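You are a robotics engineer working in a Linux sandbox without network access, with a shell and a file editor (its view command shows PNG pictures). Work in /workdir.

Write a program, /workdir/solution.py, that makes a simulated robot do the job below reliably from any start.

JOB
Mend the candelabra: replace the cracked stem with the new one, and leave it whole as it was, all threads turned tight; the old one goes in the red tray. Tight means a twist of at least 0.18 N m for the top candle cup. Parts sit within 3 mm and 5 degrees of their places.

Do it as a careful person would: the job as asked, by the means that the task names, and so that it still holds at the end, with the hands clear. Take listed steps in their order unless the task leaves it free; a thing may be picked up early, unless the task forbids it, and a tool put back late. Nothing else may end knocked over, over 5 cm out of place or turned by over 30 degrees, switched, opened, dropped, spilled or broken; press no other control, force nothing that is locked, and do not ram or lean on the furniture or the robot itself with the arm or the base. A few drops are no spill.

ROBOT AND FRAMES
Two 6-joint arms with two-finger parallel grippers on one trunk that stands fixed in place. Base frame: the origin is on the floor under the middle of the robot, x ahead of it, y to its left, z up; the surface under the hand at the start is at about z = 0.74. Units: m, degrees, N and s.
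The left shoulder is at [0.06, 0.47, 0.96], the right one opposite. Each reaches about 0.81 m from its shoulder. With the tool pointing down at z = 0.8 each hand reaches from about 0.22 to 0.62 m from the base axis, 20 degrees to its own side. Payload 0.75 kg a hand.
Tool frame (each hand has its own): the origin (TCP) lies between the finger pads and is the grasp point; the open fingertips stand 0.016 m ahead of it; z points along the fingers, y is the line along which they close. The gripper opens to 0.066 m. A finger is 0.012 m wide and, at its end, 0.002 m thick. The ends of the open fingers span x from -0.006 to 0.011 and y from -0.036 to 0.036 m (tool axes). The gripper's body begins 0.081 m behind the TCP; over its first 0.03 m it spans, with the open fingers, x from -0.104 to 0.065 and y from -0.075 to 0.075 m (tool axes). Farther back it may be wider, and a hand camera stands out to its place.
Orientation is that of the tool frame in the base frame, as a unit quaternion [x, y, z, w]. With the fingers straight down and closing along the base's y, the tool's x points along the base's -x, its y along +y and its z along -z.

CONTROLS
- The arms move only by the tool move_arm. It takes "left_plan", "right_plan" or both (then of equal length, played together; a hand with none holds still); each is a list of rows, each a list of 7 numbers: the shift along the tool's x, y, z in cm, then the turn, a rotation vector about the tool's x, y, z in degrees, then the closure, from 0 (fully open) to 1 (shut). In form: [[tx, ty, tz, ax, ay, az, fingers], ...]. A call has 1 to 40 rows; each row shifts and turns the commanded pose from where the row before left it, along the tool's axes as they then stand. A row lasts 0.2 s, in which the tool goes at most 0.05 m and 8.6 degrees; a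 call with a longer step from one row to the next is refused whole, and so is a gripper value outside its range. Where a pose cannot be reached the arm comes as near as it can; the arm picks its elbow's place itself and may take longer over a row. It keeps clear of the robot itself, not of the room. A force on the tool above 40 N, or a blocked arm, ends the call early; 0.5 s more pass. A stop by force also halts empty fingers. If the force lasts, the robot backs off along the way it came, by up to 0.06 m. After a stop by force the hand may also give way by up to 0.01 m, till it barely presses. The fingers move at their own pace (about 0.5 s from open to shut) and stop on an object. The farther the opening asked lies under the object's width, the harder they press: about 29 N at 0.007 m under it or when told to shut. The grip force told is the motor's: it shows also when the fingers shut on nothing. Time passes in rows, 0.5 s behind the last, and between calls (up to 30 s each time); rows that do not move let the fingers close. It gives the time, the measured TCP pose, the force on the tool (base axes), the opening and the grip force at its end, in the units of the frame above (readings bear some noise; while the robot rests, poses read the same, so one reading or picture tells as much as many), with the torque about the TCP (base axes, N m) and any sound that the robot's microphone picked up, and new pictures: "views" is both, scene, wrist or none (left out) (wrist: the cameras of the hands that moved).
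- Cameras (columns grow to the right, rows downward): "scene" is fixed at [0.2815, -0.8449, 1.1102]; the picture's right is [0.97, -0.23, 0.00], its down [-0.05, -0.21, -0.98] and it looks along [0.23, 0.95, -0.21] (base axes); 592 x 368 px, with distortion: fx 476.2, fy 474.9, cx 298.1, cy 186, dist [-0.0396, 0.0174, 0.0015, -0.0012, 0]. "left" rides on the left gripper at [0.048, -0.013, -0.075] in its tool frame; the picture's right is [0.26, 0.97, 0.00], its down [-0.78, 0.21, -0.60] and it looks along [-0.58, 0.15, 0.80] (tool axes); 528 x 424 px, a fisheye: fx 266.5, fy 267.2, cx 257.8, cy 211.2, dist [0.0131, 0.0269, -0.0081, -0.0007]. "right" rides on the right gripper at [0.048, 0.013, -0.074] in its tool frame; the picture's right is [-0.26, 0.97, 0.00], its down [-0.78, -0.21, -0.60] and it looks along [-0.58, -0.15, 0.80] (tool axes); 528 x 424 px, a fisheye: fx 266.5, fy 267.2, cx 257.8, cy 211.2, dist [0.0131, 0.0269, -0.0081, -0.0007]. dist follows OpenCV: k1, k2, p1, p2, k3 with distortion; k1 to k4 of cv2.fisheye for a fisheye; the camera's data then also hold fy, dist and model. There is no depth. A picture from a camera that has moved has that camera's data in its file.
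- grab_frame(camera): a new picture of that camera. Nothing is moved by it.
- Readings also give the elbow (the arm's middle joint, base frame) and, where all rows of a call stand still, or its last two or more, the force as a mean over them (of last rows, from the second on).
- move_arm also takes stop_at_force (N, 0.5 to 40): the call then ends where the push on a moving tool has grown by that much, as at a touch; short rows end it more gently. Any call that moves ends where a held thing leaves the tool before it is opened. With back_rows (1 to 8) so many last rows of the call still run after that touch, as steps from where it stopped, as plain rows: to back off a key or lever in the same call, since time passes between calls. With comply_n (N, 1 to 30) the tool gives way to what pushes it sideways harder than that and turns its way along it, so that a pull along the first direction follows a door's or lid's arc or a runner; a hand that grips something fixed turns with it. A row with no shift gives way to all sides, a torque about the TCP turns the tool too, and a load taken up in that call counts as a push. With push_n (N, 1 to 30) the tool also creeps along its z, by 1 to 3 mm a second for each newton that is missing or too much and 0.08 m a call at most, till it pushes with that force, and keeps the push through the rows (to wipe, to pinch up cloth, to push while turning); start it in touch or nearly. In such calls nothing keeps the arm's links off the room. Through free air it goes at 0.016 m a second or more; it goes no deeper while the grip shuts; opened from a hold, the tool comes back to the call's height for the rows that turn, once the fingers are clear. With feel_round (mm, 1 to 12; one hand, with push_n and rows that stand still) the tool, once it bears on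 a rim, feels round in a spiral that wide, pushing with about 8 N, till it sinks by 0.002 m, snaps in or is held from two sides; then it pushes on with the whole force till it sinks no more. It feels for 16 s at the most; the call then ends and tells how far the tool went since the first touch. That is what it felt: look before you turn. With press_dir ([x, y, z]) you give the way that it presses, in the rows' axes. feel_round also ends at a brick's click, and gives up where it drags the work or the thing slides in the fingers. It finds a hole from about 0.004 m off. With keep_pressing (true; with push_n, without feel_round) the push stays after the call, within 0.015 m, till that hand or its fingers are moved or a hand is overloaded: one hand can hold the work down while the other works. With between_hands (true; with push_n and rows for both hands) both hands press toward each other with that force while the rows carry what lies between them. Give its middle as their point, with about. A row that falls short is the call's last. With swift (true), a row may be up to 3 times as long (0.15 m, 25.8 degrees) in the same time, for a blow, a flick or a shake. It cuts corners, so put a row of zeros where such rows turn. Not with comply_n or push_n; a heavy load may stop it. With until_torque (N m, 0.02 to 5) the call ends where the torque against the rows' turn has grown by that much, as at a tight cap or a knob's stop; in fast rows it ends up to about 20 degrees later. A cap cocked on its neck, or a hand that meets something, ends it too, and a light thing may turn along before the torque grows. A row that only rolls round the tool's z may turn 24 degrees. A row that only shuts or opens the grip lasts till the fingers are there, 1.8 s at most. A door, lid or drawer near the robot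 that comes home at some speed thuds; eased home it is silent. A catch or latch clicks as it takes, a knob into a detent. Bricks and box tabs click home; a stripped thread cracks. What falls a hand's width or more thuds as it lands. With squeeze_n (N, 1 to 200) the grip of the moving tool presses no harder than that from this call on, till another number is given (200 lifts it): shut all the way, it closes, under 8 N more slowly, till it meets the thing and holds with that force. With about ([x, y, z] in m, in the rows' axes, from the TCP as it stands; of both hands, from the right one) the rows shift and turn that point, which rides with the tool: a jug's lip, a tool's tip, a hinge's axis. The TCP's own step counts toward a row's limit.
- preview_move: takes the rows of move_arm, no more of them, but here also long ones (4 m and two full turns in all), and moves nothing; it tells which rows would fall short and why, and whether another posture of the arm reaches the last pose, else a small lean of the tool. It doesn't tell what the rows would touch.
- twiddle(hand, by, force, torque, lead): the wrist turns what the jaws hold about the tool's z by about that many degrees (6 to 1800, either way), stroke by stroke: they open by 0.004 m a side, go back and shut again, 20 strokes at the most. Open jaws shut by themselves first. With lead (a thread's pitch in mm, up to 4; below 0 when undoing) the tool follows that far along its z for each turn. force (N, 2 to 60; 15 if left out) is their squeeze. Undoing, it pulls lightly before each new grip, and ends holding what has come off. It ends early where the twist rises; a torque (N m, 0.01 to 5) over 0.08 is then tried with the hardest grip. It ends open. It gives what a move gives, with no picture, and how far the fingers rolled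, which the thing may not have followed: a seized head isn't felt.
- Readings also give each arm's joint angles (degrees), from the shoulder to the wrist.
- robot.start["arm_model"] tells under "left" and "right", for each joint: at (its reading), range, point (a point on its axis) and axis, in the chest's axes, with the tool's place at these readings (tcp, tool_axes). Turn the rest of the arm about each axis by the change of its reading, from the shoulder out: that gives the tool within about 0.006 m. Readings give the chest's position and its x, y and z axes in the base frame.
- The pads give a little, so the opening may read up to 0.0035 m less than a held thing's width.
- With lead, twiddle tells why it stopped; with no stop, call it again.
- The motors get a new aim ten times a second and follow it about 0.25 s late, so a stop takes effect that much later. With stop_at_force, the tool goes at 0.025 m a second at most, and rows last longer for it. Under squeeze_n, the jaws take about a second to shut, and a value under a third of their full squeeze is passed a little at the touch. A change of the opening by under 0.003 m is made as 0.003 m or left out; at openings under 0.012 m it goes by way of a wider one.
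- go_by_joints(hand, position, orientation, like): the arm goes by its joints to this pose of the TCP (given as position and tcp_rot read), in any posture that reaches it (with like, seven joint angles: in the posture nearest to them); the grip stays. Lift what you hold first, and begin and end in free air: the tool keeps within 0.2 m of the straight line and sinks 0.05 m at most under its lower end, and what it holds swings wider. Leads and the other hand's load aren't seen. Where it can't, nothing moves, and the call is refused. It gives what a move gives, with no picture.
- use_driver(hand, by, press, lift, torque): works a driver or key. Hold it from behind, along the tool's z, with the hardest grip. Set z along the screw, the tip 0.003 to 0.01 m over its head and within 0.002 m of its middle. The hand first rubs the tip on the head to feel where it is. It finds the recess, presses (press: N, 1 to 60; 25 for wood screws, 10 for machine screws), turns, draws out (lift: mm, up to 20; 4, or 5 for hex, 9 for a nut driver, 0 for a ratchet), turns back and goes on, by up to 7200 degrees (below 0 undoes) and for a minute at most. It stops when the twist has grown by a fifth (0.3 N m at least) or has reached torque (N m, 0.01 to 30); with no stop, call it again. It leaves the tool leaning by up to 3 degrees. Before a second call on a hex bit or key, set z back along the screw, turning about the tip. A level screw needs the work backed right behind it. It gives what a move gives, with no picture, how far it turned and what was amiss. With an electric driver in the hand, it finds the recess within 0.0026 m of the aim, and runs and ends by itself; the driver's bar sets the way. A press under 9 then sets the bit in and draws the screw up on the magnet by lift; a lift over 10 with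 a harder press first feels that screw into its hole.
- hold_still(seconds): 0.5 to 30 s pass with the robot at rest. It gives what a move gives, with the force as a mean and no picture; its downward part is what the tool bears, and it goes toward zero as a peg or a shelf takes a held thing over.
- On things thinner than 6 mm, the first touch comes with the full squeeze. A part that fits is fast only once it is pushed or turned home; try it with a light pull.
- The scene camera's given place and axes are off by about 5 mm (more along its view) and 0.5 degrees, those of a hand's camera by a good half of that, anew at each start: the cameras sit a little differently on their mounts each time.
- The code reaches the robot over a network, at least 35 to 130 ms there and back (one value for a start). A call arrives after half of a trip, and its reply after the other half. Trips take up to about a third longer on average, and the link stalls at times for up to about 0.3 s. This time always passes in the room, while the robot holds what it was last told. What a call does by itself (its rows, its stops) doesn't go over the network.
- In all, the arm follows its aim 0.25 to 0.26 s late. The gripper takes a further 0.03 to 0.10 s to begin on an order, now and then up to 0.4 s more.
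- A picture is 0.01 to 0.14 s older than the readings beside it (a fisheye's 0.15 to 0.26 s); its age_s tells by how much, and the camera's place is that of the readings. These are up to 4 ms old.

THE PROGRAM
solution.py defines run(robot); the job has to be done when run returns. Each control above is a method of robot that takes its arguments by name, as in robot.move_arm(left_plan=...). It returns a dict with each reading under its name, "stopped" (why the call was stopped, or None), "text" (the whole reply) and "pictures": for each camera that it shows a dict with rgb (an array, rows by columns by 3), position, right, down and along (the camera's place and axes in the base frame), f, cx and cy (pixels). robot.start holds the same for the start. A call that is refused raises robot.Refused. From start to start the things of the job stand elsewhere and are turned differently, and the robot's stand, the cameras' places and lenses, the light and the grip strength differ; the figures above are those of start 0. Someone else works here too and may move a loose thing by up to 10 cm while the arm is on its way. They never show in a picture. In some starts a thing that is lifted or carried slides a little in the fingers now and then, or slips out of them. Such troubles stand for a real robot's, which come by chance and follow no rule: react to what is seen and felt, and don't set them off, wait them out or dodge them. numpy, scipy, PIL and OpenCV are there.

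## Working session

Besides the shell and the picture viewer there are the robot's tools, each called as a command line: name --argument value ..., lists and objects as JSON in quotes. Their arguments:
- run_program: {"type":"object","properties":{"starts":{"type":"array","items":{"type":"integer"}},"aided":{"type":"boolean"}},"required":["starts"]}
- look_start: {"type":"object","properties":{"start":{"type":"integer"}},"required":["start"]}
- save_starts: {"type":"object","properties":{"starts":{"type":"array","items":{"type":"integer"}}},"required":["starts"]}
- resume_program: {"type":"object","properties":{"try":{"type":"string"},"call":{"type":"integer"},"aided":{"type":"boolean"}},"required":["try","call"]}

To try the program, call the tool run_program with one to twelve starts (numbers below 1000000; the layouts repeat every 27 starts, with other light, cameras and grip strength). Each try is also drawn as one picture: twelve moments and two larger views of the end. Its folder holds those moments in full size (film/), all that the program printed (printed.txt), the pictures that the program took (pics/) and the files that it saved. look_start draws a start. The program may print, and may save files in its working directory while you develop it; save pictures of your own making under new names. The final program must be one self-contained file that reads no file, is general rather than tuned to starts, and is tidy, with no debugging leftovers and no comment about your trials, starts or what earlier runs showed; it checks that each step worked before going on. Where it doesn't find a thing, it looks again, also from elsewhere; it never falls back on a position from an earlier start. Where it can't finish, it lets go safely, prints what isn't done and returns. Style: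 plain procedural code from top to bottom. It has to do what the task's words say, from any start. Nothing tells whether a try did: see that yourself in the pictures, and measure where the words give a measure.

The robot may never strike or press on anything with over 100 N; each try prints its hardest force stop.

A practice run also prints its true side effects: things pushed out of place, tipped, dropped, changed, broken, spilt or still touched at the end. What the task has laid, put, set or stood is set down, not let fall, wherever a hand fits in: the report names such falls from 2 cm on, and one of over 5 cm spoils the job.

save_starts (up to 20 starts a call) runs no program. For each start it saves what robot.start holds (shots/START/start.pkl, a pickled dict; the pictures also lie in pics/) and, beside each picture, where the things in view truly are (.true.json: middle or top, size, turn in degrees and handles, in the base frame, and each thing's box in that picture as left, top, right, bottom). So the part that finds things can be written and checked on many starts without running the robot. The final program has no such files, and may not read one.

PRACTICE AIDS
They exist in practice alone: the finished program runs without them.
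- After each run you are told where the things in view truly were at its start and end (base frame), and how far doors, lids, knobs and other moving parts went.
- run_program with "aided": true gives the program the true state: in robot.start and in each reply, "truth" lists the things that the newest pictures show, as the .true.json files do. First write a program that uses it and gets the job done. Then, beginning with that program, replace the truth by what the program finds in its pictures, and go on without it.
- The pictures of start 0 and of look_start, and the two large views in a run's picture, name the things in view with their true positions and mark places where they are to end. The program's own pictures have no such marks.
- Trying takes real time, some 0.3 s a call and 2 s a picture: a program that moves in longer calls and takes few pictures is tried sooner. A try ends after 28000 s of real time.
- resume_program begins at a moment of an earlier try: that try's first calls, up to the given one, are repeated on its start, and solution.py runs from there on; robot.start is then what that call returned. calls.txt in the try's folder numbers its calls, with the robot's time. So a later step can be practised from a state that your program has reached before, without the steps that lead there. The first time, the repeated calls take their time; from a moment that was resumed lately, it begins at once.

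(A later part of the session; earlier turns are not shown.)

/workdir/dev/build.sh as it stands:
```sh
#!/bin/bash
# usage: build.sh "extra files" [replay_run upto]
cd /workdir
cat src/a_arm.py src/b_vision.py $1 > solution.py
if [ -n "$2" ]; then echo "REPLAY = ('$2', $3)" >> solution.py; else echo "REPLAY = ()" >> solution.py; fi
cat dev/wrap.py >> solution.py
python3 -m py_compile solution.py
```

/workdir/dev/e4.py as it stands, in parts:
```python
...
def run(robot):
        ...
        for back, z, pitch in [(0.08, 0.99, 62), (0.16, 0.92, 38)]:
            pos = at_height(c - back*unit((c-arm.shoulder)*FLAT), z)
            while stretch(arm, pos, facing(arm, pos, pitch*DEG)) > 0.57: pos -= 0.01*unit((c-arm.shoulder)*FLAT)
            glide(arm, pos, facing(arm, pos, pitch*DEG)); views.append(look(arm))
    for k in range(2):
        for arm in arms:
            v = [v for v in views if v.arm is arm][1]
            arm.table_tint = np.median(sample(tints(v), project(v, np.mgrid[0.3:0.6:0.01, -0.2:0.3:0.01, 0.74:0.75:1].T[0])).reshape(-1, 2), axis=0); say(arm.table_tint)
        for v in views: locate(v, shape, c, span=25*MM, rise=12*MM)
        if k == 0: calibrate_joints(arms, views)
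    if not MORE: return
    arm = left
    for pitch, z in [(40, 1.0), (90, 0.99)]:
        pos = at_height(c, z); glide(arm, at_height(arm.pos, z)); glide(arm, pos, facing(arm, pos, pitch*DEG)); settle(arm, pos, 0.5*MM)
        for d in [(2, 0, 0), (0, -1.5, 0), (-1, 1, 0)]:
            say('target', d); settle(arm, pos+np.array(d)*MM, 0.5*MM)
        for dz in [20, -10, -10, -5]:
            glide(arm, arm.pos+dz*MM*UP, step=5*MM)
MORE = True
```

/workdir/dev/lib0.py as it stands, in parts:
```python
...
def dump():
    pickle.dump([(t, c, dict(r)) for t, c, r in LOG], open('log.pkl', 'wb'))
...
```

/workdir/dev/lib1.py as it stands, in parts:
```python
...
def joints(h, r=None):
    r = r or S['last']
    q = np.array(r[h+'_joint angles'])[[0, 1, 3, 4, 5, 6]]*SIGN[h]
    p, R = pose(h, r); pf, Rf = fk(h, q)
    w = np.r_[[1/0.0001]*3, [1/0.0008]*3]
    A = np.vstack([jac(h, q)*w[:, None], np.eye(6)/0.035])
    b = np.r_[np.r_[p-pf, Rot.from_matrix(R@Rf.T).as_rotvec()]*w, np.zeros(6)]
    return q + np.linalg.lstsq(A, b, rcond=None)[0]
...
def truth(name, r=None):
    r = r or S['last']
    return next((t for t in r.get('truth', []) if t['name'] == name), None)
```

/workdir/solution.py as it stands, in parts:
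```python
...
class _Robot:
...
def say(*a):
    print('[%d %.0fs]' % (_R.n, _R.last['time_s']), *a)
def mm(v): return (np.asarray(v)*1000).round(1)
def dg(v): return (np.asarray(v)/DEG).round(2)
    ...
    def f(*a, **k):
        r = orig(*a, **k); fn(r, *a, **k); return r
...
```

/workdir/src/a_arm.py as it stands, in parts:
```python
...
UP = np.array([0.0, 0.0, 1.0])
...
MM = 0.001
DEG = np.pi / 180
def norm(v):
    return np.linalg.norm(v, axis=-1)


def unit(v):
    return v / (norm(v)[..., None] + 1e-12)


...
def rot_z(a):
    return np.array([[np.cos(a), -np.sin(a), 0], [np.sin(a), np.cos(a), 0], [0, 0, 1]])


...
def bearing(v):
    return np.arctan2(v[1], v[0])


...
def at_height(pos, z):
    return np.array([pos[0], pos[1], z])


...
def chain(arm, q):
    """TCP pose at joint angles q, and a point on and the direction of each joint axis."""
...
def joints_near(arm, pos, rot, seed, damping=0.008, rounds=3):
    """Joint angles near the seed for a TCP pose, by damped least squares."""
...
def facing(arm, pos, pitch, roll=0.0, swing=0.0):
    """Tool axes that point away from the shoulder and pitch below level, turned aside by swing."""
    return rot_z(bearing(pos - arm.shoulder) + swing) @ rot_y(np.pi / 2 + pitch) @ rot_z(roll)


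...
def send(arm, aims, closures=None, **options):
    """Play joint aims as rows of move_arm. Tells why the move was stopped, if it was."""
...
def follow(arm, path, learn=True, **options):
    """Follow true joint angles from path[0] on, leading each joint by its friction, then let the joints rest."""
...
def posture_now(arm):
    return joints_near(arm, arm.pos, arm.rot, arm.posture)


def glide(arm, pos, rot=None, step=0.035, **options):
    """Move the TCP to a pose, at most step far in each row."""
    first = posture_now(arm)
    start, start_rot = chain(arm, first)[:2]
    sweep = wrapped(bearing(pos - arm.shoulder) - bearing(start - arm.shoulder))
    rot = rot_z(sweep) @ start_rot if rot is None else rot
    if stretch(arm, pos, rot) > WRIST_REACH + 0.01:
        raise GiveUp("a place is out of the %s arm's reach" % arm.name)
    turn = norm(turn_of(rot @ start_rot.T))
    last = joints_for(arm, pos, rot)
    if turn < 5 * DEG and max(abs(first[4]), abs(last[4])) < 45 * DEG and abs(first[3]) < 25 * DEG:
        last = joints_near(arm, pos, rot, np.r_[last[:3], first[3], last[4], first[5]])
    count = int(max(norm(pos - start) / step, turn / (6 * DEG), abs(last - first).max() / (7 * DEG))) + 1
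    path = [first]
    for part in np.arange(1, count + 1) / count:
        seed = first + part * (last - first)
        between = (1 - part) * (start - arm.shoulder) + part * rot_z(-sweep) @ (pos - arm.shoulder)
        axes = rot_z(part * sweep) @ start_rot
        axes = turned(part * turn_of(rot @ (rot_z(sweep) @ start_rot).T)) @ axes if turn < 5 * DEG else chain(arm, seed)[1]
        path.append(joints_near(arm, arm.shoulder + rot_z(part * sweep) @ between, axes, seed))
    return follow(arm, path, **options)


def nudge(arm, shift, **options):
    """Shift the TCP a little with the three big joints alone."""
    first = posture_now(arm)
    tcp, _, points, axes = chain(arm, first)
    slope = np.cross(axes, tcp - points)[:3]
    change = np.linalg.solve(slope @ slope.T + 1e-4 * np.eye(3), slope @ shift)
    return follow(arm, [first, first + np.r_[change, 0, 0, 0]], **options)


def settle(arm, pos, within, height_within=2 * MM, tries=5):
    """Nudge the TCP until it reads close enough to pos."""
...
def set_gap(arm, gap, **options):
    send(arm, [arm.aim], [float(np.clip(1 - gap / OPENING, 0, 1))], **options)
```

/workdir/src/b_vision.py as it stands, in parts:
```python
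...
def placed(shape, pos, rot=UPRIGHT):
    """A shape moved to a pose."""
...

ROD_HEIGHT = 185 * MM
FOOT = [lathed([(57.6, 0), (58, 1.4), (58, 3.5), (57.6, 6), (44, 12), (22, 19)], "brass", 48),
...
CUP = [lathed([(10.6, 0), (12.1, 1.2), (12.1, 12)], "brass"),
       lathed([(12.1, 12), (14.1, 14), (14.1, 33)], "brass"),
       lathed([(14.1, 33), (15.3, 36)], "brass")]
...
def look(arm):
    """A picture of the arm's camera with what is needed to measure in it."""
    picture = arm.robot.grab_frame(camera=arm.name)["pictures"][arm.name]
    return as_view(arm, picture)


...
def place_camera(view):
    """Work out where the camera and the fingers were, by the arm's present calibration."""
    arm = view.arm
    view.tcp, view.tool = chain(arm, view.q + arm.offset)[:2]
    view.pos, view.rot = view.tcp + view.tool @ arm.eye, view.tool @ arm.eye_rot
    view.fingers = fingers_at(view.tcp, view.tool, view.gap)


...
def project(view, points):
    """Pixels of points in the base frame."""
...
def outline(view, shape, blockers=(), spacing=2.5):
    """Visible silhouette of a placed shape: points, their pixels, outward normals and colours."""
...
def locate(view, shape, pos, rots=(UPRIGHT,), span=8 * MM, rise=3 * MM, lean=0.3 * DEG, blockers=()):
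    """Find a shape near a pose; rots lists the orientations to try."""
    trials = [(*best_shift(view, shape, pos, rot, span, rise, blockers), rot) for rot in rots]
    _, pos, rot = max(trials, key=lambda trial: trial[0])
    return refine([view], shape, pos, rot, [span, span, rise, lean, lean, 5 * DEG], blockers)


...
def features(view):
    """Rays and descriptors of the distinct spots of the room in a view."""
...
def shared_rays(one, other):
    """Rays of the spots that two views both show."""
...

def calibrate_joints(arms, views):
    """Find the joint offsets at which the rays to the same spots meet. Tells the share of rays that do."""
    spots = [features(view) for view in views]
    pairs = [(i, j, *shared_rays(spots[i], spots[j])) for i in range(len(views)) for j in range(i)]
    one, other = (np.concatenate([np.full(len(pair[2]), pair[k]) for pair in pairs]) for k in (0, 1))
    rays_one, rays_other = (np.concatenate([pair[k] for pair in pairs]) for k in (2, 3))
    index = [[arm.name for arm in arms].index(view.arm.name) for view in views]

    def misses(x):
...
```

```bash
cd /workdir; cat runs/006*/out.txt | sed 's/ gap 6.*//; s/  */ /g' | cut -c1-170
```

```text
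[1 3s] mv r 12 [ 238.2 -68. 1058.7] err [-0.8 -0.2 -1.3] dq [ 0.17 0.07 0.13 -0.19 0.05 -0.21] q [66. 6. 84. -0. 76. -0.] F [-0.1 -0.1 0. ]
[3 6s] mv r 8 [ 414.2 -284. 1059.6] err [ 1. -2. -0.4] dq [-0.7 0.09 -0.05 0.87 0.12 -0.7 ] q [ 27. -7. 102. 1. 62. -1.] F [ 0. 0.2 -0.9]
[5 9s] mv r 6 [ 342.3 -109. 1018.8] err [-0.9 -1.7 -1.2] dq [-0.13 -0.19 0.34 0.45 0.09 -0.43] q [ 52. -4. 114. 0. 27. -0.] F [ 0.7 1.1 -1.2]
[6 9s] fit#0 r dark2 [ 1. -5.5 6. ] tilt [-0. -0.1] yaw -0 sc 0.93 sup 0.96 n 237
[7 13s] mv l 11 [ 229.3 152.8 1059.8] err [ 0.3 0.4 -0.2] dq [ 0.01 0.02 -0.01 0.1 0.1 0.18] q [-62. -11. 104. 0. 69. 0.] F [ 1.6 -1.8 2.1]
[9 16s] mv l 8 [ 435.6 335. 1057. ] err [-0.3 1.6 -3. ] dq [ 0.47 0.1 0.4 -0.55 -0.13 0.37] q [-20. -0. 92. -1. 77. 0.] F [-0.3 0.2 -1. ]
[11 18s] mv l 5 [ 417.6 439.1 1037.6] err [-1. 0.3 -2.4] dq [ 0.44 0.04 0.3 -1.08 -0.02 0.72] q [ -5. -20. 122. -1. 44. 1.] F [ 0.6 -0.4 1.3]
[13 21s] mv l 7 [ 312.5 242.5 1021.8] err [-0.1 -0.2 1.8] dq [-0.12 -0.23 -0.05 0.27 -0.03 -0.28] q [-42. -27. 133. 0. 31. -0.] F [0.8 0.5 0.4]
[14 21s] fit#1 l dark2 [-1. -0.3 2.3] tilt [-0.1 -0.3] yaw 0 sc 0.91 sup 0.93 n 263
[14 21s] calib 0.9537914691943128 [array([ 0.9 , -0.21, -1.22, -2.52, 2.2 , 2.13]), array([ 0.83, -1.22, 0.41, -1.86, -0.08, -0.14])]
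[15 27s] mv r 7 [356.4 29.7 985.2] err [-0.7 0.5 -4.8] dq [ 0.13 0.47 -0.02 -0.17 0.08 0.36] q [59. 29. 69. 2. 56. 0.] F [-0.1 -0.8 -0.1]
[17 30s] mv r 9 [315.6 -37.4 921.8] err [-0.6 2.1 1.8] dq [ 0.17 0. -0.14 -0.66 -0.35 0.45] q [ 58. 13. 119. -1. -4. 3.] F [ 1.7 3. -0.7]
[19 32s] mv l 4 [343.2 157.1 988.4] err [-1. -0.1 -1.6] dq [-0.15 0.06 0.22 0.13 -0.14 -0.29] q [-49. -3. 113. 3. 41. -2.] F [ 0.1 -0.5 -0.3]
[21 35s] mv l 8 [289. 214.6 920.7] err [-1.5 -1.8 0.7] dq [-0.44 -0.09 -0.13 -0.63 0.21 0.57] q [-49. -14. 153. 1. -12. -1.] F [ 1.1 -1.6 -1.7]
[22 35s] [0.156 0.251]
[22 35s] [0.174 0.252]
[22 35s] fit#2 r brass9 [398.3 100.9 739.9] tilt [ 0.1 -0.1] yaw -0 sc 0.69 sup 0.76 n 82
[22 35s] fit#3 r brass9 [396.4 94.7 747.2] tilt [0.1 0.1] yaw -1 sc 0.68 sup 0.94 n 224
[22 35s] fit#4 r brass9 [395.1 96.5 747.3] tilt [0. 0.] yaw 1 sc 0.64 sup 0.90 n 137
[22 35s] fit#5 r brass9 [396.7 95.5 747.4] tilt [-0. -0.] yaw 1 sc 0.66 sup 0.86 n 188
[22 35s] fit#6 l brass9 [395.8 96.3 746.6] tilt [-0.1 -0. ] yaw -4 sc 0.60 sup 0.85 n 194
[22 35s] fit#7 l brass9 [402.1 93.4 740.1] tilt [-0.3 -0.1] yaw -0 sc 0.60 sup 0.76 n 181
[22 35s] fit#8 l brass9 [396.2 97.6 747.3] tilt [-0.3 -0.1] yaw -0 sc 0.65 sup 0.89 n 235
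[22 35s] fit#9 l brass9 [398. 98. 740.] tilt [0. 0.] yaw 0 sc 0.00 sup 0.00 n 0
[22 35s] fit#10 l brass9 [397. 96.6 746.8] tilt [-0.2 -0.3] yaw 0 sc 0.51 sup 0.78 n 236
[22 35s] fit#11 r brass9 [397.3 96.8 749.1] tilt [-0.1 -0.2] yaw -1 sc 0.70 sup 0.81 n 349
[22 35s] fit#12 r brass9 [398.8 97.7 747.5] tilt [-0. -0.1] yaw -2 sc 0.65 sup 0.83 n 325
[22 35s] fit#13 l brass9 [397.1 96.2 746.5] tilt [-0.3 -0.2] yaw -2 sc 0.64 sup 0.80 n 345
[22 35s] fit#14 l brass9 [392.2 87. 745.1] tilt [0.2 0.3] yaw -1 sc 0.59 sup 0.81 n 323
[22 35s] calib 0.8081089445991952 [array([ 1.55, -0.53, 2.5 , -2.72, -1.2 , 2.44]), array([ 1.17, 0.08, 1.48, -2.02, -2.07, 0.19])]
[22 35s] [0.157 0.252]
[22 35s] [0.174 0.253]
[22 35s] fit#15 r brass9 [395. 99.8 733.7] tilt [-0.1 -0. ] yaw -0 sc 0.72 sup 0.88 n 83
[22 35s] fit#16 r brass9 [395.7 98.7 731.7] tilt [0.1 0.3] yaw -1 sc 0.67 sup 0.93 n 220
[22 35s] fit#17 r brass9 [396. 98.8 733.3] tilt [0.2 0.1] yaw 0 sc 0.64 sup 0.92 n 137
[22 35s] fit#18 r brass9 [393.5 97.5 733.2] tilt [0.1 0.1] yaw 1 sc 0.66 sup 0.85 n 190
[22 35s] fit#19 l brass9 [398.1 99.1 729.8] tilt [-0. 0.1] yaw -4 sc 0.59 sup 0.85 n 195
[22 35s] fit#20 l brass9 [397.2 102.1 730.3] tilt [-0.2 -0.1] yaw -1 sc 0.61 sup 0.86 n 185
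[22 35s] fit#21 l brass9 [397.7 101.2 730.7] tilt [-0.3 -0. ] yaw -1 sc 0.64 sup 0.88 n 232
[22 35s] fit#22 l brass9 [398. 98. 740.] tilt [0. 0.] yaw 0 sc 0.00 sup 0.00 n 0
[22 35s] fit#23 l brass9 [396.3 105. 729.3] tilt [-0.3 -0.3] yaw -3 sc 0.51 sup 0.78 n 238
[22 35s] fit#24 r brass9 [395.1 99.2 731.5] tilt [0. 0.1] yaw -2 sc 0.70 sup 0.79 n 353
[22 35s] fit#25 r brass9 [392.6 96.9 733.5] tilt [0.2 0. ] yaw -3 sc 0.64 sup 0.84 n 325
[22 35s] fit#26 l brass9 [395.3 105.3 730.2] tilt [-0.2 -0.1] yaw -2 sc 0.64 sup 0.81 n 344
[22 35s] fit#27 l brass9 [387. 102.7 733.5] tilt [0. 0.2] yaw -0 sc 0.59 sup 0.81 n 322
[23 42s] mv l 4 [ 282.6 230. 1000.9] err [0.6 1.3 0.9] dq [ 0.18 -0.31 0.26 0.37 -0.38 -0.09] q [-49. -30. 143. 4. 14. -3.] F [-0.3 0.6 -0.3]
[24 44s] mv l 6 [ 399.3 97.2 1001.2] err [ 1.3 -0.8 1.2] dq [-0.01 0.2 -0.67 0.59 0.76 -0.31] q [-49. 4. 108. 3. 17. -3.] F [-0.2 0.5 -0.1]
[25 45s] mv l 1 [398.5 98.1 999.2] err [ 0.5 0.1 -0.8] dq [ 0.03 0.12 -0.06 0.1 0.04 -0.17] q [-49. 4. 109. 3. 17. -3.] F [ 1.6 -0.5 0.5]
[25 45s] target (2, 0, 0)
[26 46s] mv l 1 [ 398.9 97. 1000.8] err [-1.1 -1. 0.8] dq [-0.13 -0.08 -0.02 -0.36 -0.01 0.36] q [-49. 4. 108. 3. 17. -2.] F [-0.7 1.3 -1.3]
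[27 48s] mv l 1 [399. 97.3 998.7] err [-1. -0.7 -1.3] dq [-0.14 0.13 -0.03 0.06 0.17 -0.18] q [-49. 5. 108. 3. 17. -3.] F [ 0.5 -1. 1.3]
[28 49s] mv l 1 [ 400.2 96.9 1000.3] err [ 0.2 -1.1 0.3] dq [-0.07 0.11 -0.11 0.01 -0.16 -0.12] q [-49. 5. 108. 3. 17. -3.] F [ 0.9 -2.3 1.9]
[29 50s] mv l 1 [399.1 98.2 997.9] err [-0.9 0.2 -2.1] dq [-0.06 0.08 0.19 -0.06 -0.02 0.14] q [-49. 4. 109. 3. 17. -3.] F [ 0. -0.1 -0.1]
[30 51s] mv l 1 [401.1 98.5 999.4] err [ 1.1 0.5 -0.6] dq [ 0.03 0.12 -0.03 1.01 -0.09 -1.15] q [-49. 5. 108. 4. 17. -4.] F [ 1.5 -2.2 -0.9]
[30 51s] target (0, -1.5, 0)
[31 53s] mv l 1 [397.7 97.1 997.6] err [-0.3 0.5 -2.4] dq [ 0.01 0.13 0.2 0.06 -0.09 -0.08] q [-50. 4. 109. 4. 17. -4.] F [ 0.3 -1.2 -0.3]
[32 54s] mv l 1 [398.2 95.8 999.8] err [ 0.2 -0.7 -0.2] dq [ 0. 0.13 -0.16 -0.38 0.09 0.3 ] q [-50. 4. 108. 4. 17. -4.] F [ 1.4 -2.2 0.8]
[33 55s] mv l 1 [397.8 96.2 999.9] err [-0.2 -0.3 -0.1] dq [-0.02 0.04 -0.11 -0.15 0.22 0.15] q [-50. 4. 108. 4. 17. -4.] F [1. 0.1 0.2]
[33 55s] target (-1, 1, 0)
[34 56s] mv l 1 [ 397. 98. 1000.7] err [ 0. -1. 0.7] dq [-0.12 0.05 -0.16 0.39 -0.01 -0.65] q [-50. 4. 109. 4. 17. -4.] F [ 0.6 -2.7 0.1]
[35 58s] mv l 1 [ 397.4 99. 1000.2] err [ 0.4 -0. 0.2] dq [-0.05 0.02 -0.04 0.74 -0.02 -1.06] q [-50. 4. 109. 5. 17. -6.] F [-0.3 0. -0.2]
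[36 60s] mv l 4 [ 397.5 99.3 1019.8] err [ 0.1 0.3 -0.5] dq [ 0.02 0.01 0.09 0.08 -0.11 -0.38] q [-50. 2. 107. 5. 21. -5.] F [-0.3 0. 1.1]
[37 61s] mv l 3 [ 396.8 99. 1009.7] err [-0.7 -0.3 -0.1] dq [-0. -0.03 0.03 -0.65 0.03 0.39] q [-49. 3. 108. 4. 19. -5.] F [-0.2 -0.9 -0.6]
[38 63s] mv l 2 [397.6 99.1 999.8] err [0.8 0.1 0.1] dq [ 0.1 0.06 -0.08 -0.15 -0.02 0.56] q [-49. 4. 109. 4. 17. -5.] F [ 0.7 -0.7 -0.7]
[39 64s] mv l 1 [397.7 98.7 995.9] err [ 0.1 -0.4 1.1] dq [ 0.07 -0.04 -0.1 -1.01 0.03 0.87] q [-49. 4. 109. 3. 16. -4.] F [ 2. -2.9 0.8]
[40 65s] mv l 1 [396.8 99.6 989.6] err [-0.8 1. -0.4] dq [ 0.04 -0.18 0.28 -0.43 -0.04 0.4 ] q [-49. 5. 110. 2. 15. -3.] F [-0.2 0.7 0.2]
[41 69s] mv l 11 [400.5 100.1 989.7] err [ 2.5 2.1 -0.3] dq [ 0.1 0.12 -0.14 0.69 0.1 -0.74] q [-49. 31. 57. 3. 91. -3.] F [ 0.4 -0.8 1.1]
[42 70s] mv l 1 [398.6 98.8 989.5] err [ 0.6 0.8 -0.5] dq [ 0.08 0.04 0.03 0.09 0.03 -0.3 ] q [-50. 31. 57. 4. 91. -3.] F [-2.5 3.6 -2.3]
[43 71s] mv l 1 [400.1 98.9 991.2] err [2.1 0.9 1.2] dq [ 0.12 0.02 -0.27 0.34 0.06 -0.03] q [-50. 31. 57. 4. 92. -4.] F [0.1 0.1 0.1]
[44 72s] mv l 1 [398. 99.4 989.8] err [ 0. 1.3 -0.2] dq [ 0.02 0.01 0.02 0.21 0.26 -0.21] q [-50. 31. 57. 4. 92. -4.] F [-3.8 3.4 -3.1]
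[45 74s] mv l 1 [397.7 98.3 988.8] err [-0.3 0.3 -1.2] dq [-0.12 0.12 0.05 0.28 0.1 -0.28] q [-50. 31. 57. 4. 92. -4.] F [-2.4 1.5 -2.3]
[45 74s] target (2, 0, 0)
[46 75s] mv l 1 [400.6 99.1 989.1] err [ 0.6 1.1 -0.9] dq [ 0. 0.02 0.15 0.34 -0.03 -0.41] q [-50. 31. 56. 5. 92. -4.] F [-2.4 2. -0.8]
[47 76s] mv l 1 [401.1 98.7 989.9] err [ 1.1 0.7 -0.1] dq [ 0.1 0.05 -0.06 0.13 -0. -0.33] q [-50. 31. 56. 5. 92. -5.] F [ 0.4 0.4 -1. ]
[48 78s] mv l 1 [400.6 98.2 989.8] err [ 0.6 0.2 -0.2] dq [ 0.06 0.07 -0.07 0.01 -0. -0.2 ] q [-50. 31. 56. 5. 92. -5.] F [-0.6 0.1 -1.3]
[49 79s] mv l 1 [400.8 98.3 989.9] err [ 0.8 0.3 -0.1] dq [ 0.06 0.06 -0.08 0.08 -0.02 -0.29] q [-50. 31. 56. 5. 92. -5.] F [-1.9 1.9 -2.4]
[50 80s] mv l 1 [400. 97.7 990.3] err [ 0. -0.3 0.3] dq [-0.06 0.02 -0.09 0.09 0.02 -0.38] q [-50. 31. 56. 5. 92. -6.] F [-2.7 3.1 -2. ]
[50 80s] target (0, -1.5, 0)
[51 81s] mv l 1 [396.9 95.4 990.2] err [-1.1 -1.1 0.2] dq [-0.2 0.05 -0.12 0.05 0.1 -0.32] q [-51. 31. 56. 5. 92. -6.] F [-0.8 0.9 -1.1]
[52 82s] mv l 1 [398. 96.3 990.4] err [ 0. -0.2 0.4] dq [-0.15 -0.01 -0.04 0.35 0. -0.09] q [-50. 31. 56. 5. 92. -6.] F [-1.5 2.2 -2. ]
[52 82s] target (-1, 1, 0)
[53 84s] mv l 1 [399.7 100.1 987.6] err [ 2.7 1.1 -2.4] dq [ 0.18 0.4 -0.2 0.33 -0.02 -0.31] q [-50. 31. 57. 6. 92. -6.] F [ 3.7 -3.2 1.5]
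[54 85s] mv l 1 [397.6 98.3 985.9] err [ 0.6 -0.7 -4.1] dq [-0.05 0.37 0.16 0.13 -0.36 -0.3 ] q [-51. 31. 57. 6. 92. -7.] F [ 4.4 -5.4 1.3]
[55 86s] mv l 1 [397.5 99.7 989.7] err [ 0.5 0.7 -0.3] dq [-0. 0.05 -0.02 0.25 0.07 -0.37] q [-51. 31. 57. 6. 92. -7.] F [ 1.5 -0.8 0.1]
[56 88s] mv l 1 [399.2 99. 993.5] err [2.2 0. 3.5] dq [ 0.04 -0.01 -0.64 0.37 0.22 -0.54] q [-51. 31. 57. 6. 92. -8.] F [ 3.4 -3.5 1.7]
[57 89s] mv l 1 [396.3 98.4 989.8] err [-0.7 -0.6 -0.2] dq [-0.2 0.18 -0.25 0.24 0.28 -0.46] q [-51. 31. 57. 7. 92. -8.] F [ 3.2 -2.9 0. ]
[58 91s] mv l 5 [ 396.4 99.2 1008.1] err [ 0.1 0.8 -1.7] dq [-0.02 0.23 -0.05 0.21 0.26 0.11] q [-51. 32. 53. 7. 96. -8.] F [ 2.2 -2.5 -0.4]
[59 92s] mv l 2 [ 396.9 100.4 1000. ] err [0.5 1.2 1.9] dq [ 0.05 -0.38 0.28 0.22 -0.17 -0.43] q [-51. 31. 55. 7. 94. -8.] F [ 1.7 -2.8 0.1]
[60 94s] mv l 3 [396.8 101.3 992.6] err [-0.2 0.9 2.6] dq [-0.01 -0.42 0.21 0.16 -0.04 -0.39] q [-51. 31. 57. 7. 92. -9.] F [ 1.1 -2.7 1.4]
[61 96s] mv l 2 [397.1 102.7 987.7] err [0.3 1.4 0.1] dq [-0.02 -0.01 0.03 0.36 0.21 -0.38] q [-51. 31. 58. 8. 91. -9.] F [-1.8 1.3 -1.6]
```

```bash
cd /workdir; python3 - <<'EOF'
import re
s = open('src/a_arm.py').read()
s = s.replace('''    first = posture_now(arm)
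    start, start_rot = chain(arm, first)[:2]
''', '''    first = posture_now(arm)
    start, start_rot = arm.pos, chain(arm, arm.posture)[1]
''')
s = s.replace('''    return follow(arm, [first, first + np.r_[change, 0, 0, 0]], **options)''', '''    first[3:] = arm.posture[3:]
    return follow(arm, [first, first + np.r_[change, 0, 0, 0]], **options)''')
open('src/a_arm.py', 'w').write(s)
s = open('src/b_vision.py').read()
i = s.index('def calibrate_joints')
s = s[:i] + '''def calibrate_joints(arms, views, sightings=()):
    """Find the joint offsets at which rays to the same spots meet and all sightings of one upright thing agree.

    A sighting is (view, shape, fit). Returns the share of rays that meet, and the thing's place.
    """
    for view in views:
        if "spots" not in view.maps:
            view.maps["spots"] = features(view)
    pairs = [(i, j, *shared_rays(views[i].maps["spots"], views[j].maps["spots"])) for i in range(len(views)) for j in range(i)]
    one, other = (np.concatenate([np.full(len(pair[2]), pair[k]) for pair in pairs]) for k in (0, 1))
    rays_one, rays_other = (np.concatenate([pair[k] for pair in pairs]) for k in (2, 3))
    traces = []
    for view, shape, fit in sightings:
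        line = outline(view, placed(shape, fit.pos, fit.rot), spacing=4)
        traces.append((view, (line.points - fit.pos) @ fit.rot @ rot_z(-bearing(fit.rot[:, 0])), line))

    def camera(view, x):
        first = 0 if view.arm is arms[0] else 6
        pos, rot = chain(view.arm, view.q + x[first:first + 6] * DEG)[:2]
        return Record(picture=view.picture, pos=pos + rot @ view.arm.eye, rot=rot @ view.arm.eye_rot)

    def misses(x):
        cameras = [camera(view, x) for view in views]
        eyes, axes = np.array([c.pos for c in cameras]), np.array([c.rot for c in cameras])
        base = unit(eyes[one] - eyes[other])
        a, b = np.einsum("nij,nj->ni", axes[one], rays_one), np.einsum("nij,nj->ni", axes[other], rays_other)
        gap = (np.cross(a, b) * base).sum(axis=1) / np.hypot(norm(np.cross(a, base)), norm(np.cross(b, base)))
        off_line = [((project(camera(view, x), points + x[12:] * MM) - line.pixels) * line.normals).sum(axis=1) / 2
                    for view, points, line in traces]
        return np.concatenate([gap * views[0].picture["f"], *off_line])

    def costs(x, scale):
        miss = misses(x)
        return np.r_[np.sign(miss) * np.sqrt(np.log1p((miss / scale) ** 2)), x[:12] / 3, (x[14] - TABLE / MM) / 0.5]

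    place = np.median([fit.pos for _, _, fit in sightings], axis=0) if sightings else TABLE * UP
    x = np.r_[arms[0].offset / DEG, arms[1].offset / DEG, place / MM]
    for scale in (8, 2, 0.7):
        x = least_squares(costs, x, args=(scale,), ftol=1e-4).x
    for arm, offset in zip(arms, x[:12].reshape(2, 6) * DEG):
        arm.posture, arm.offset = arm.posture + offset - arm.offset, offset
        arm.pos, arm.rot = chain(arm, arm.q + offset)[:2]
    for view in views:
        place_camera(view)
    return np.sum(abs(misses(x)[:len(one)]) < 1) / max(len(one), 200), x[12:] * MM


'''
s = s.replace('ROD_HEIGHT = 185 * MM', 'TABLE = 0.74\nROD_HEIGHT = 185 * MM')
open('src/b_vision.py', 'w').write(s)
s = open('dev/e4.py').read()
s = s.replace('''        for v in views: locate(v, shape, c, span=25*MM, rise=12*MM)
        if k == 0: calibrate_joints(arms, views)''', '''        fits = [(v, shape, locate(v, shape, c, span=25*MM, rise=12*MM, lean=2*DEG)) for v in views]
        if k == 0: calibrate_joints(arms, views, [f for f in fits if f[2].score > 0.4])''')
s = s[:s.index('    if not MORE')] + '    more(robot, left, right, c, shape)\n'
open('dev/e4.py', 'w').write(s)
EOF
cat > dev/offline.py <<'EOF'
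# usage: offline.py run [upto]  -- replays a logged run through the current solution.py
import sys, glob, os, runpy, pickle
d = os.path.basename(glob.glob('/workdir/runs/%s*' % sys.argv[1])[0])
G = {}; exec(compile(open('/workdir/solution.py').read(), 'solution.py', 'exec'), G)
G['run'](None, (d, int(sys.argv[2]) if len(sys.argv) > 2 else 10**6))
idx = {id(p['rgb']): (i, c) for i, e in enumerate(G['_R'].log) for c, p in e[2].get('pictures', {}).items()}
pickle.dump([(n, [(idx.get(id(im), im), px) for im, px in vs]) for n, vs in G['_FITS']], open('/workdir/runs/%s/fits.pkl' % d, 'wb'))
EOF
cat > dev/e5.py <<'EOF'
def tr(right, names=('candelabra foot', 'brass arm piece', 'brass drip pan', 'top candle cup')):
    v = look(right)
    say('TRUTH', [(n.split()[-1], _R.truth[n]['centre'], _R.truth[n]['yaw'], _R.truth[n]['tilt']) for n in names if n in _R.truth]); return v
def roll(arm, by, step=20, **k):
    n = int(np.ceil(abs(by)/step)); e = np.eye(6)[5]*by*DEG
    arm.posture = arm.posture+e
    r = send(arm, [arm.aim+e*(i+1)/n for i in range(n)], **k); say('roll', by, 'q5', dg(arm.q[5]), dg(arm.aim[5]), mm(arm.pos), 'F', arm.force, 'T', arm.torque, 'gap', mm(arm.gap))
def more(robot, left, right, c, shape):
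    arm = left
    pos = at_height(c, 0.985); glide(arm, at_height(arm.pos, 1.0)); glide(arm, pos, facing(arm, pos, 90*DEG, 60*DEG))
    v = look(arm); f = locate(v, shape, c); f = locate(v, CUP, f.pos+175*MM*UP)
    pos = at_height(f.pos, 0.947); glide(arm, pos, step=0.012); settle(arm, pos, 1*MM)
    v = look(arm); f = locate(v, CUP, f.pos)
    set_gap(arm, 0); v = look(arm); f = locate(v, CUP, f.pos); tr(right)
    for a in (-5, -5, -5): roll(arm, a)
    tr(right); roll(arm, -30); tr(right)
    glide(arm, arm.pos+0.02*UP, step=0.005, learn=False); tr(right); v = look(arm); f = locate(v, CUP, f.pos, rise=20*MM)
    for dz in (0.01, -0.01):
        q = joints_near(arm, chain(arm, arm.aim)[0]+dz*UP*2, chain(arm, arm.aim)[1], arm.aim); send(arm, [(q+arm.aim)/2, q, q, q, q]); say(mm(arm.pos), arm.force, dg(arm.aim-arm.q))
    tr(right)
EOF
dev/build.sh "dev/e4.py dev/e5.py"; time python3 dev/offline.py 006 22 | grep -E "calib|fit#(1[5-9]|2)" | sed 's/  */ /g'
python3 - <<'EOF'
import pickle, numpy as np, sys
exec(open('/workdir/src/a_arm.py').read())
L = pickle.load(open('/workdir/runs/005_start2/log.pkl','rb'))
sys.path.insert(0,'/workdir/dev'); import ba
arm = Record(shoulder=np.array([.06,.47,.96])); E=[];T=[]
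for t,c,r in L:
    if t=='tri':
        q=ba.joints('left',r)*DEG; qc=ba.ik('left',c['left']['p'],c['left']['R'])*DEG
        tcp,_,P,A=chain(arm,q); T.append(np.cross(A,tcp-P)@r['left_force']+A@r['left_torque']); E.append(q-qc)
E=np.array(E);T=np.array(T)
for j in range(6):
    k,b=np.polyfit(E[:,j],T[:,j],1); print(j,'k',round(k,1),'b',round(b,2),'res',np.std(T[:,j]-k*E[:,j]).round(3),'std',T[:,j].std().round(3))
EOF
```

```text
[14 21s] calib (np.float64(0.9543838862559242), array([0. , 0. , 0.74])) [array([ 0.9 , -0.21, -1.17, -2.52, 2.15, 2.13]), array([ 0.83, -1.2 , 0.42, -1.86, -0.11, -0.13])]
[22 35s] fit#2 r brass9 [398.5 102. 737.2] tilt [ 0.9 -0.6] yaw 1 sc 0.71 sup 0.77 n 81
 if k == 0: calibrate_joints(arms, views, [f for f in fits if f[2].score > 0.4])
0 k -12.5 b -0.02 res 0.205 std 0.207
1 k 66.5 b -0.19 res 0.273 std 0.833
2 k 74.4 b -0.12 res 0.424 std 0.609
3 k 1.7 b 0.02 res 0.06 std 0.061
4 k 49.8 b -0.38 res 0.134 std 0.23
5 k 0.8 b -0.0 res 0.038 std 0.038
real	0m8.523s
user	0m10.845s
sys	0m0.590s
```

```bash
cd /workdir && cat src/a_arm.py
```

```text
from types import SimpleNamespace as Record

import cv2
import numpy as np
from scipy.optimize import least_squares
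from scipy.spatial import ConvexHull
from scipy.spatial.transform import Rotation


class GiveUp(Exception):
    """A step cannot be finished."""


# ---------------------------------------------------------------- geometry

UP = np.array([0.0, 0.0, 1.0])
FLAT = np.array([1.0, 1.0, 0.0])
UPRIGHT = np.eye(3)
MM = 0.001
DEG = np.pi / 180


def norm(v):
    return np.linalg.norm(v, axis=-1)


def unit(v):
    return v / (norm(v)[..., None] + 1e-12)


def rot_x(a):
    return np.array([[1, 0, 0], [0, np.cos(a), -np.sin(a)], [0, np.sin(a), np.cos(a)]])


def rot_y(a):
    return np.array([[np.cos(a), 0, np.sin(a)], [0, 1, 0], [-np.sin(a), 0, np.cos(a)]])


def rot_z(a):
    return np.array([[np.cos(a), -np.sin(a), 0], [np.sin(a), np.cos(a), 0], [0, 0, 1]])


def turned(vector):
    return Rotation.from_rotvec(vector).as_matrix()


def turn_of(rot):
    return Rotation.from_matrix(rot).as_rotvec()


def heading(angle):
    return np.array([np.cos(angle), np.sin(angle), 0.0])


def bearing(v):
    return np.arctan2(v[1], v[0])


def wrapped(angle, period=2 * np.pi):
    return (angle + period / 2) % period - period / 2


def at_height(pos, z):
    return np.array([pos[0], pos[1], z])


# ---------------------------------------------------------------- kinematics

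UPPER_ARM = np.array([0.0596, 0.0, 0.30])
FOREARM = 0.30
HAND = 0.1997
WRIST_REACH = 0.592
JOINTS = [0, 1, 3, 4, 5, 6]
JOINT_SIGNS = {"left": np.array([-1, 1, 1, -1, 1, -1]), "right": np.ones(6)}


def chain(arm, q):
    """TCP pose at joint angles q, and a point on and the direction of each joint axis."""
    upper = rot_z(q[0]) @ rot_y(q[1])
    elbow = arm.shoulder + upper @ UPPER_ARM
    fore = upper @ rot_y(q[2] - np.pi / 2) @ rot_x(q[3])
    wrist = elbow + FOREARM * fore[:, 0]
    hand = fore @ rot_y(q[4]) @ rot_x(q[5])
    points = np.array([arm.shoulder, arm.shoulder, elbow, wrist, wrist, wrist])
    axes = np.array([UP, upper[:, 1], upper[:, 1], fore[:, 0], fore[:, 1], hand[:, 0]])
    return wrist + HAND * hand[:, 0], hand @ rot_y(np.pi / 2), points, axes


def joints_near(arm, pos, rot, seed, damping=0.008, rounds=3):
    """Joint angles near the seed for a TCP pose, by damped least squares."""
    q = seed.copy()
    weight = np.array([1, 1, 1, 0.12, 0.12, 0.12])
    for _ in range(rounds):
        tcp, axes_now, points, axes = chain(arm, q)
        slope = np.hstack([np.cross(axes, tcp - points), axes]) * weight
        miss = np.r_[pos - tcp, turn_of(rot @ axes_now.T)] * weight
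        q += np.linalg.solve(slope @ slope.T + damping ** 2 * np.eye(6), slope @ miss + damping ** 2 * (seed - q))
    return q


def stretch(arm, pos, rot):
    """Distance from shoulder to wrist that a TCP pose needs."""
    return norm(pos - HAND * rot[:, 2] - arm.shoulder)


def joints_for(arm, pos, rot):
    """Elbow-up joint angles for a TCP pose."""
    wrist = pos - HAND * rot[:, 2] - arm.shoulder
    span, upper, bend = norm(wrist), norm(UPPER_ARM), np.arctan2(UPPER_ARM[0], UPPER_ARM[2])
    at_shoulder = np.arccos(np.clip((upper ** 2 + span ** 2 - FOREARM ** 2) / (2 * upper * span), -1, 1))
    at_elbow = np.arccos(np.clip((upper ** 2 + FOREARM ** 2 - span ** 2) / (2 * upper * FOREARM), -1, 1))
    shoulder = np.pi / 2 - bend - np.arcsin(wrist[2] / span) - at_shoulder
    elbow = np.pi + bend - at_elbow
    rest = (rot_z(bearing(wrist)) @ rot_y(shoulder + elbow - np.pi / 2)).T @ rot @ rot_y(-np.pi / 2)
    usual = 0.4 * arm.posture[3]
    twist = usual + wrapped(np.arctan2(rest[1, 0], -rest[2, 0]) - usual, np.pi)
    rest = rot_x(twist).T @ rest
    return np.array([bearing(wrist), shoulder, elbow, twist,
                     np.arctan2(-rest[2, 0], rest[0, 0]), np.arctan2(-rest[1, 2], rest[1, 1])])


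def facing(arm, pos, pitch, roll=0.0, swing=0.0):
    """Tool axes that point away from the shoulder and pitch below level, turned aside by swing."""
    return rot_z(bearing(pos - arm.shoulder) + swing) @ rot_y(np.pi / 2 + pitch) @ rot_z(roll)


# ---------------------------------------------------------------- moving

OPENING = 0.066


def read_pose(reply, name):
    return np.array(reply[name + "_position"]), Rotation.from_quat(reply[name + "_tcp_rot"]).as_matrix()


def new_arm(robot, name):
    """What is known of one arm; the joint offsets and the camera's mount are calibrated later."""
    start, picture = robot.start, robot.start["pictures"][name]
    pos, rot = read_pose(start, name)
    camera = Rotation.from_matrix(np.column_stack([picture[k] for k in ("right", "down", "along")])).as_matrix()
    arm = Record(robot=robot, name=name, offset=np.zeros(6), trim=np.zeros((2, 6)), closure=0.0, held=None,
                 shoulder=np.add(start["arm_model"][name]["point"][1], start["chest position"]),
                 eye=rot.T @ (picture["position"] - pos), eye_rot=rot.T @ camera)
    take_readings(arm, start)
    arm.aim, arm.posture = arm.q.copy(), arm.q.copy()
    return arm


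def take_readings(arm, reply):
    """Update the joint readings and the corrected TCP pose of an arm."""
    coarse = np.array(reply[arm.name + "_joint angles"])[JOINTS] * JOINT_SIGNS[arm.name] * DEG
    arm.q = joints_near(arm, *read_pose(reply, arm.name), coarse, damping=0.15, rounds=1)
    arm.pos, arm.rot = chain(arm, arm.q + arm.offset)[:2]
    arm.gap = reply[arm.name + "_finger_gap"]
    arm.force = np.array(reply.get(arm.name + "_mean force", reply[arm.name + "_force"]))
    arm.torque = np.array(reply[arm.name + "_torque"])


def send(arm, aims, closures=None, **options):
    """Play joint aims as rows of move_arm. Tells why the move was stopped, if it was."""
    closures = [arm.closure] * len(aims) if closures is None else closures
    pos, rot = chain(arm, arm.aim)[:2]
    rows = []
    for aim, closure in zip(aims, closures):
        new_pos, new_rot = chain(arm, aim)[:2]
        rows.append(np.r_[100 * rot.T @ (new_pos - pos), turn_of(rot.T @ new_rot) / DEG, closure].round(5).tolist())
        pos, rot = new_pos, new_rot
    arm.aim, arm.closure = aims[-1], closures[-1]
    for first in range(0, len(rows), 40):
        reply = arm.robot.move_arm(**{arm.name + "_plan": rows[first:first + 40]}, **options)
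        take_readings(arm, reply)
        if reply["stopped"]:
            arm.aim, arm.posture = arm.q.copy(), arm.q + arm.offset
            return reply["stopped"]
    return None


def friction_lead(arm, q, way):
    """How far each joint's aim must be ahead to move it the given way (+1, -1, or 0 to rest)."""
    tcp, _, points, _ = chain(arm, q)
    elbow, wrist, tip = (np.array([points[2], points[3], tcp]) - arm.shoulder) @ heading(q[0])
    lever = 0.75 * wrist + 0.25 * tip
    band = np.array([0.17, 0.3 + 0.9 * (lever + 0.3 * elbow), 0.2 + 0.8 * (lever - elbow), 0.1, 0.1, 0.1]) * DEG
    return way * band + (1 + way) / 2 * arm.trim[0] + (1 - way) / 2 * arm.trim[1]


def follow(arm, path, learn=True, **options):
    """Follow true joint angles from path[0] on, leading each joint by its friction, then let the joints rest."""
    aims, way = [], np.zeros(6)
    moves = np.ptp(path, axis=0) > 0.04 * DEG
    for before, q in zip(path, path[1:]):
        way = np.sign(q - before) * moves
        aims.append(q - arm.offset + friction_lead(arm, q, way))
    aims += [aims[-1], path[-1] - arm.offset + friction_lead(arm, path[-1], 0 * way)]
    arm.posture = path[-1]
    stopped = send(arm, aims, **options)
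    if learn and not stopped:
        miss = np.clip(path[-1] - posture_now(arm), -0.6 * DEG, 0.6 * DEG)
        arm.trim = np.clip(arm.trim + miss * moves * (0.35 + 0.25 * np.array([way, -way])), -1.5 * DEG, 1.5 * DEG)
    return stopped


def posture_now(arm):
    return joints_near(arm, arm.pos, arm.rot, arm.posture)


def glide(arm, pos, rot=None, step=0.035, **options):
    """Move the TCP to a pose, at most step far in each row."""
    first = posture_now(arm)
    start, start_rot = arm.pos, chain(arm, arm.posture)[1]
    sweep = wrapped(bearing(pos - arm.shoulder) - bearing(start - arm.shoulder))
    rot = rot_z(sweep) @ start_rot if rot is None else rot
    if stretch(arm, pos, rot) > WRIST_REACH + 0.01:
        raise GiveUp("a place is out of the %s arm's reach" % arm.name)
    turn = norm(turn_of(rot @ start_rot.T))
    last = joints_for(arm, pos, rot)
    if turn < 5 * DEG and max(abs(first[4]), abs(last[4])) < 45 * DEG and abs(first[3]) < 25 * DEG:
        last = joints_near(arm, pos, rot, np.r_[last[:3], first[3], last[4], first[5]])
    count = int(max(norm(pos - start) / step, turn / (6 * DEG), abs(last - first).max() / (7 * DEG))) + 1
    path = [first]
    for part in np.arange(1, count + 1) / count:
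        seed = first + part * (last - first)
        between = (1 - part) * (start - arm.shoulder) + part * rot_z(-sweep) @ (pos - arm.shoulder)
        axes = rot_z(part * sweep) @ start_rot
        axes = turned(part * turn_of(rot @ (rot_z(sweep) @ start_rot).T)) @ axes if turn < 5 * DEG else chain(arm, seed)[1]
        path.append(joints_near(arm, arm.shoulder + rot_z(part * sweep) @ between, axes, seed))
    return follow(arm, path, **options)


def nudge(arm, shift, **options):
    """Shift the TCP a little with the three big joints alone."""
    first = posture_now(arm)
    tcp, _, points, axes = chain(arm, first)
    slope = np.cross(axes, tcp - points)[:3]
    change = np.linalg.solve(slope @ slope.T + 1e-4 * np.eye(3), slope @ shift)
    first[3:] = arm.posture[3:]
    return follow(arm, [first, first + np.r_[change, 0, 0, 0]], **options)


def settle(arm, pos, within, height_within=2 * MM, tries=5):
    """Nudge the TCP until it reads close enough to pos."""
    for _ in range(tries):
        miss = pos - arm.pos
        if norm(miss * FLAT) < within and abs(miss[2]) < height_within:
            return
        nudge(arm, miss)


def set_gap(arm, gap, **options):
    send(arm, [arm.aim], [float(np.clip(1 - gap / OPENING, 0, 1))], **options)
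```

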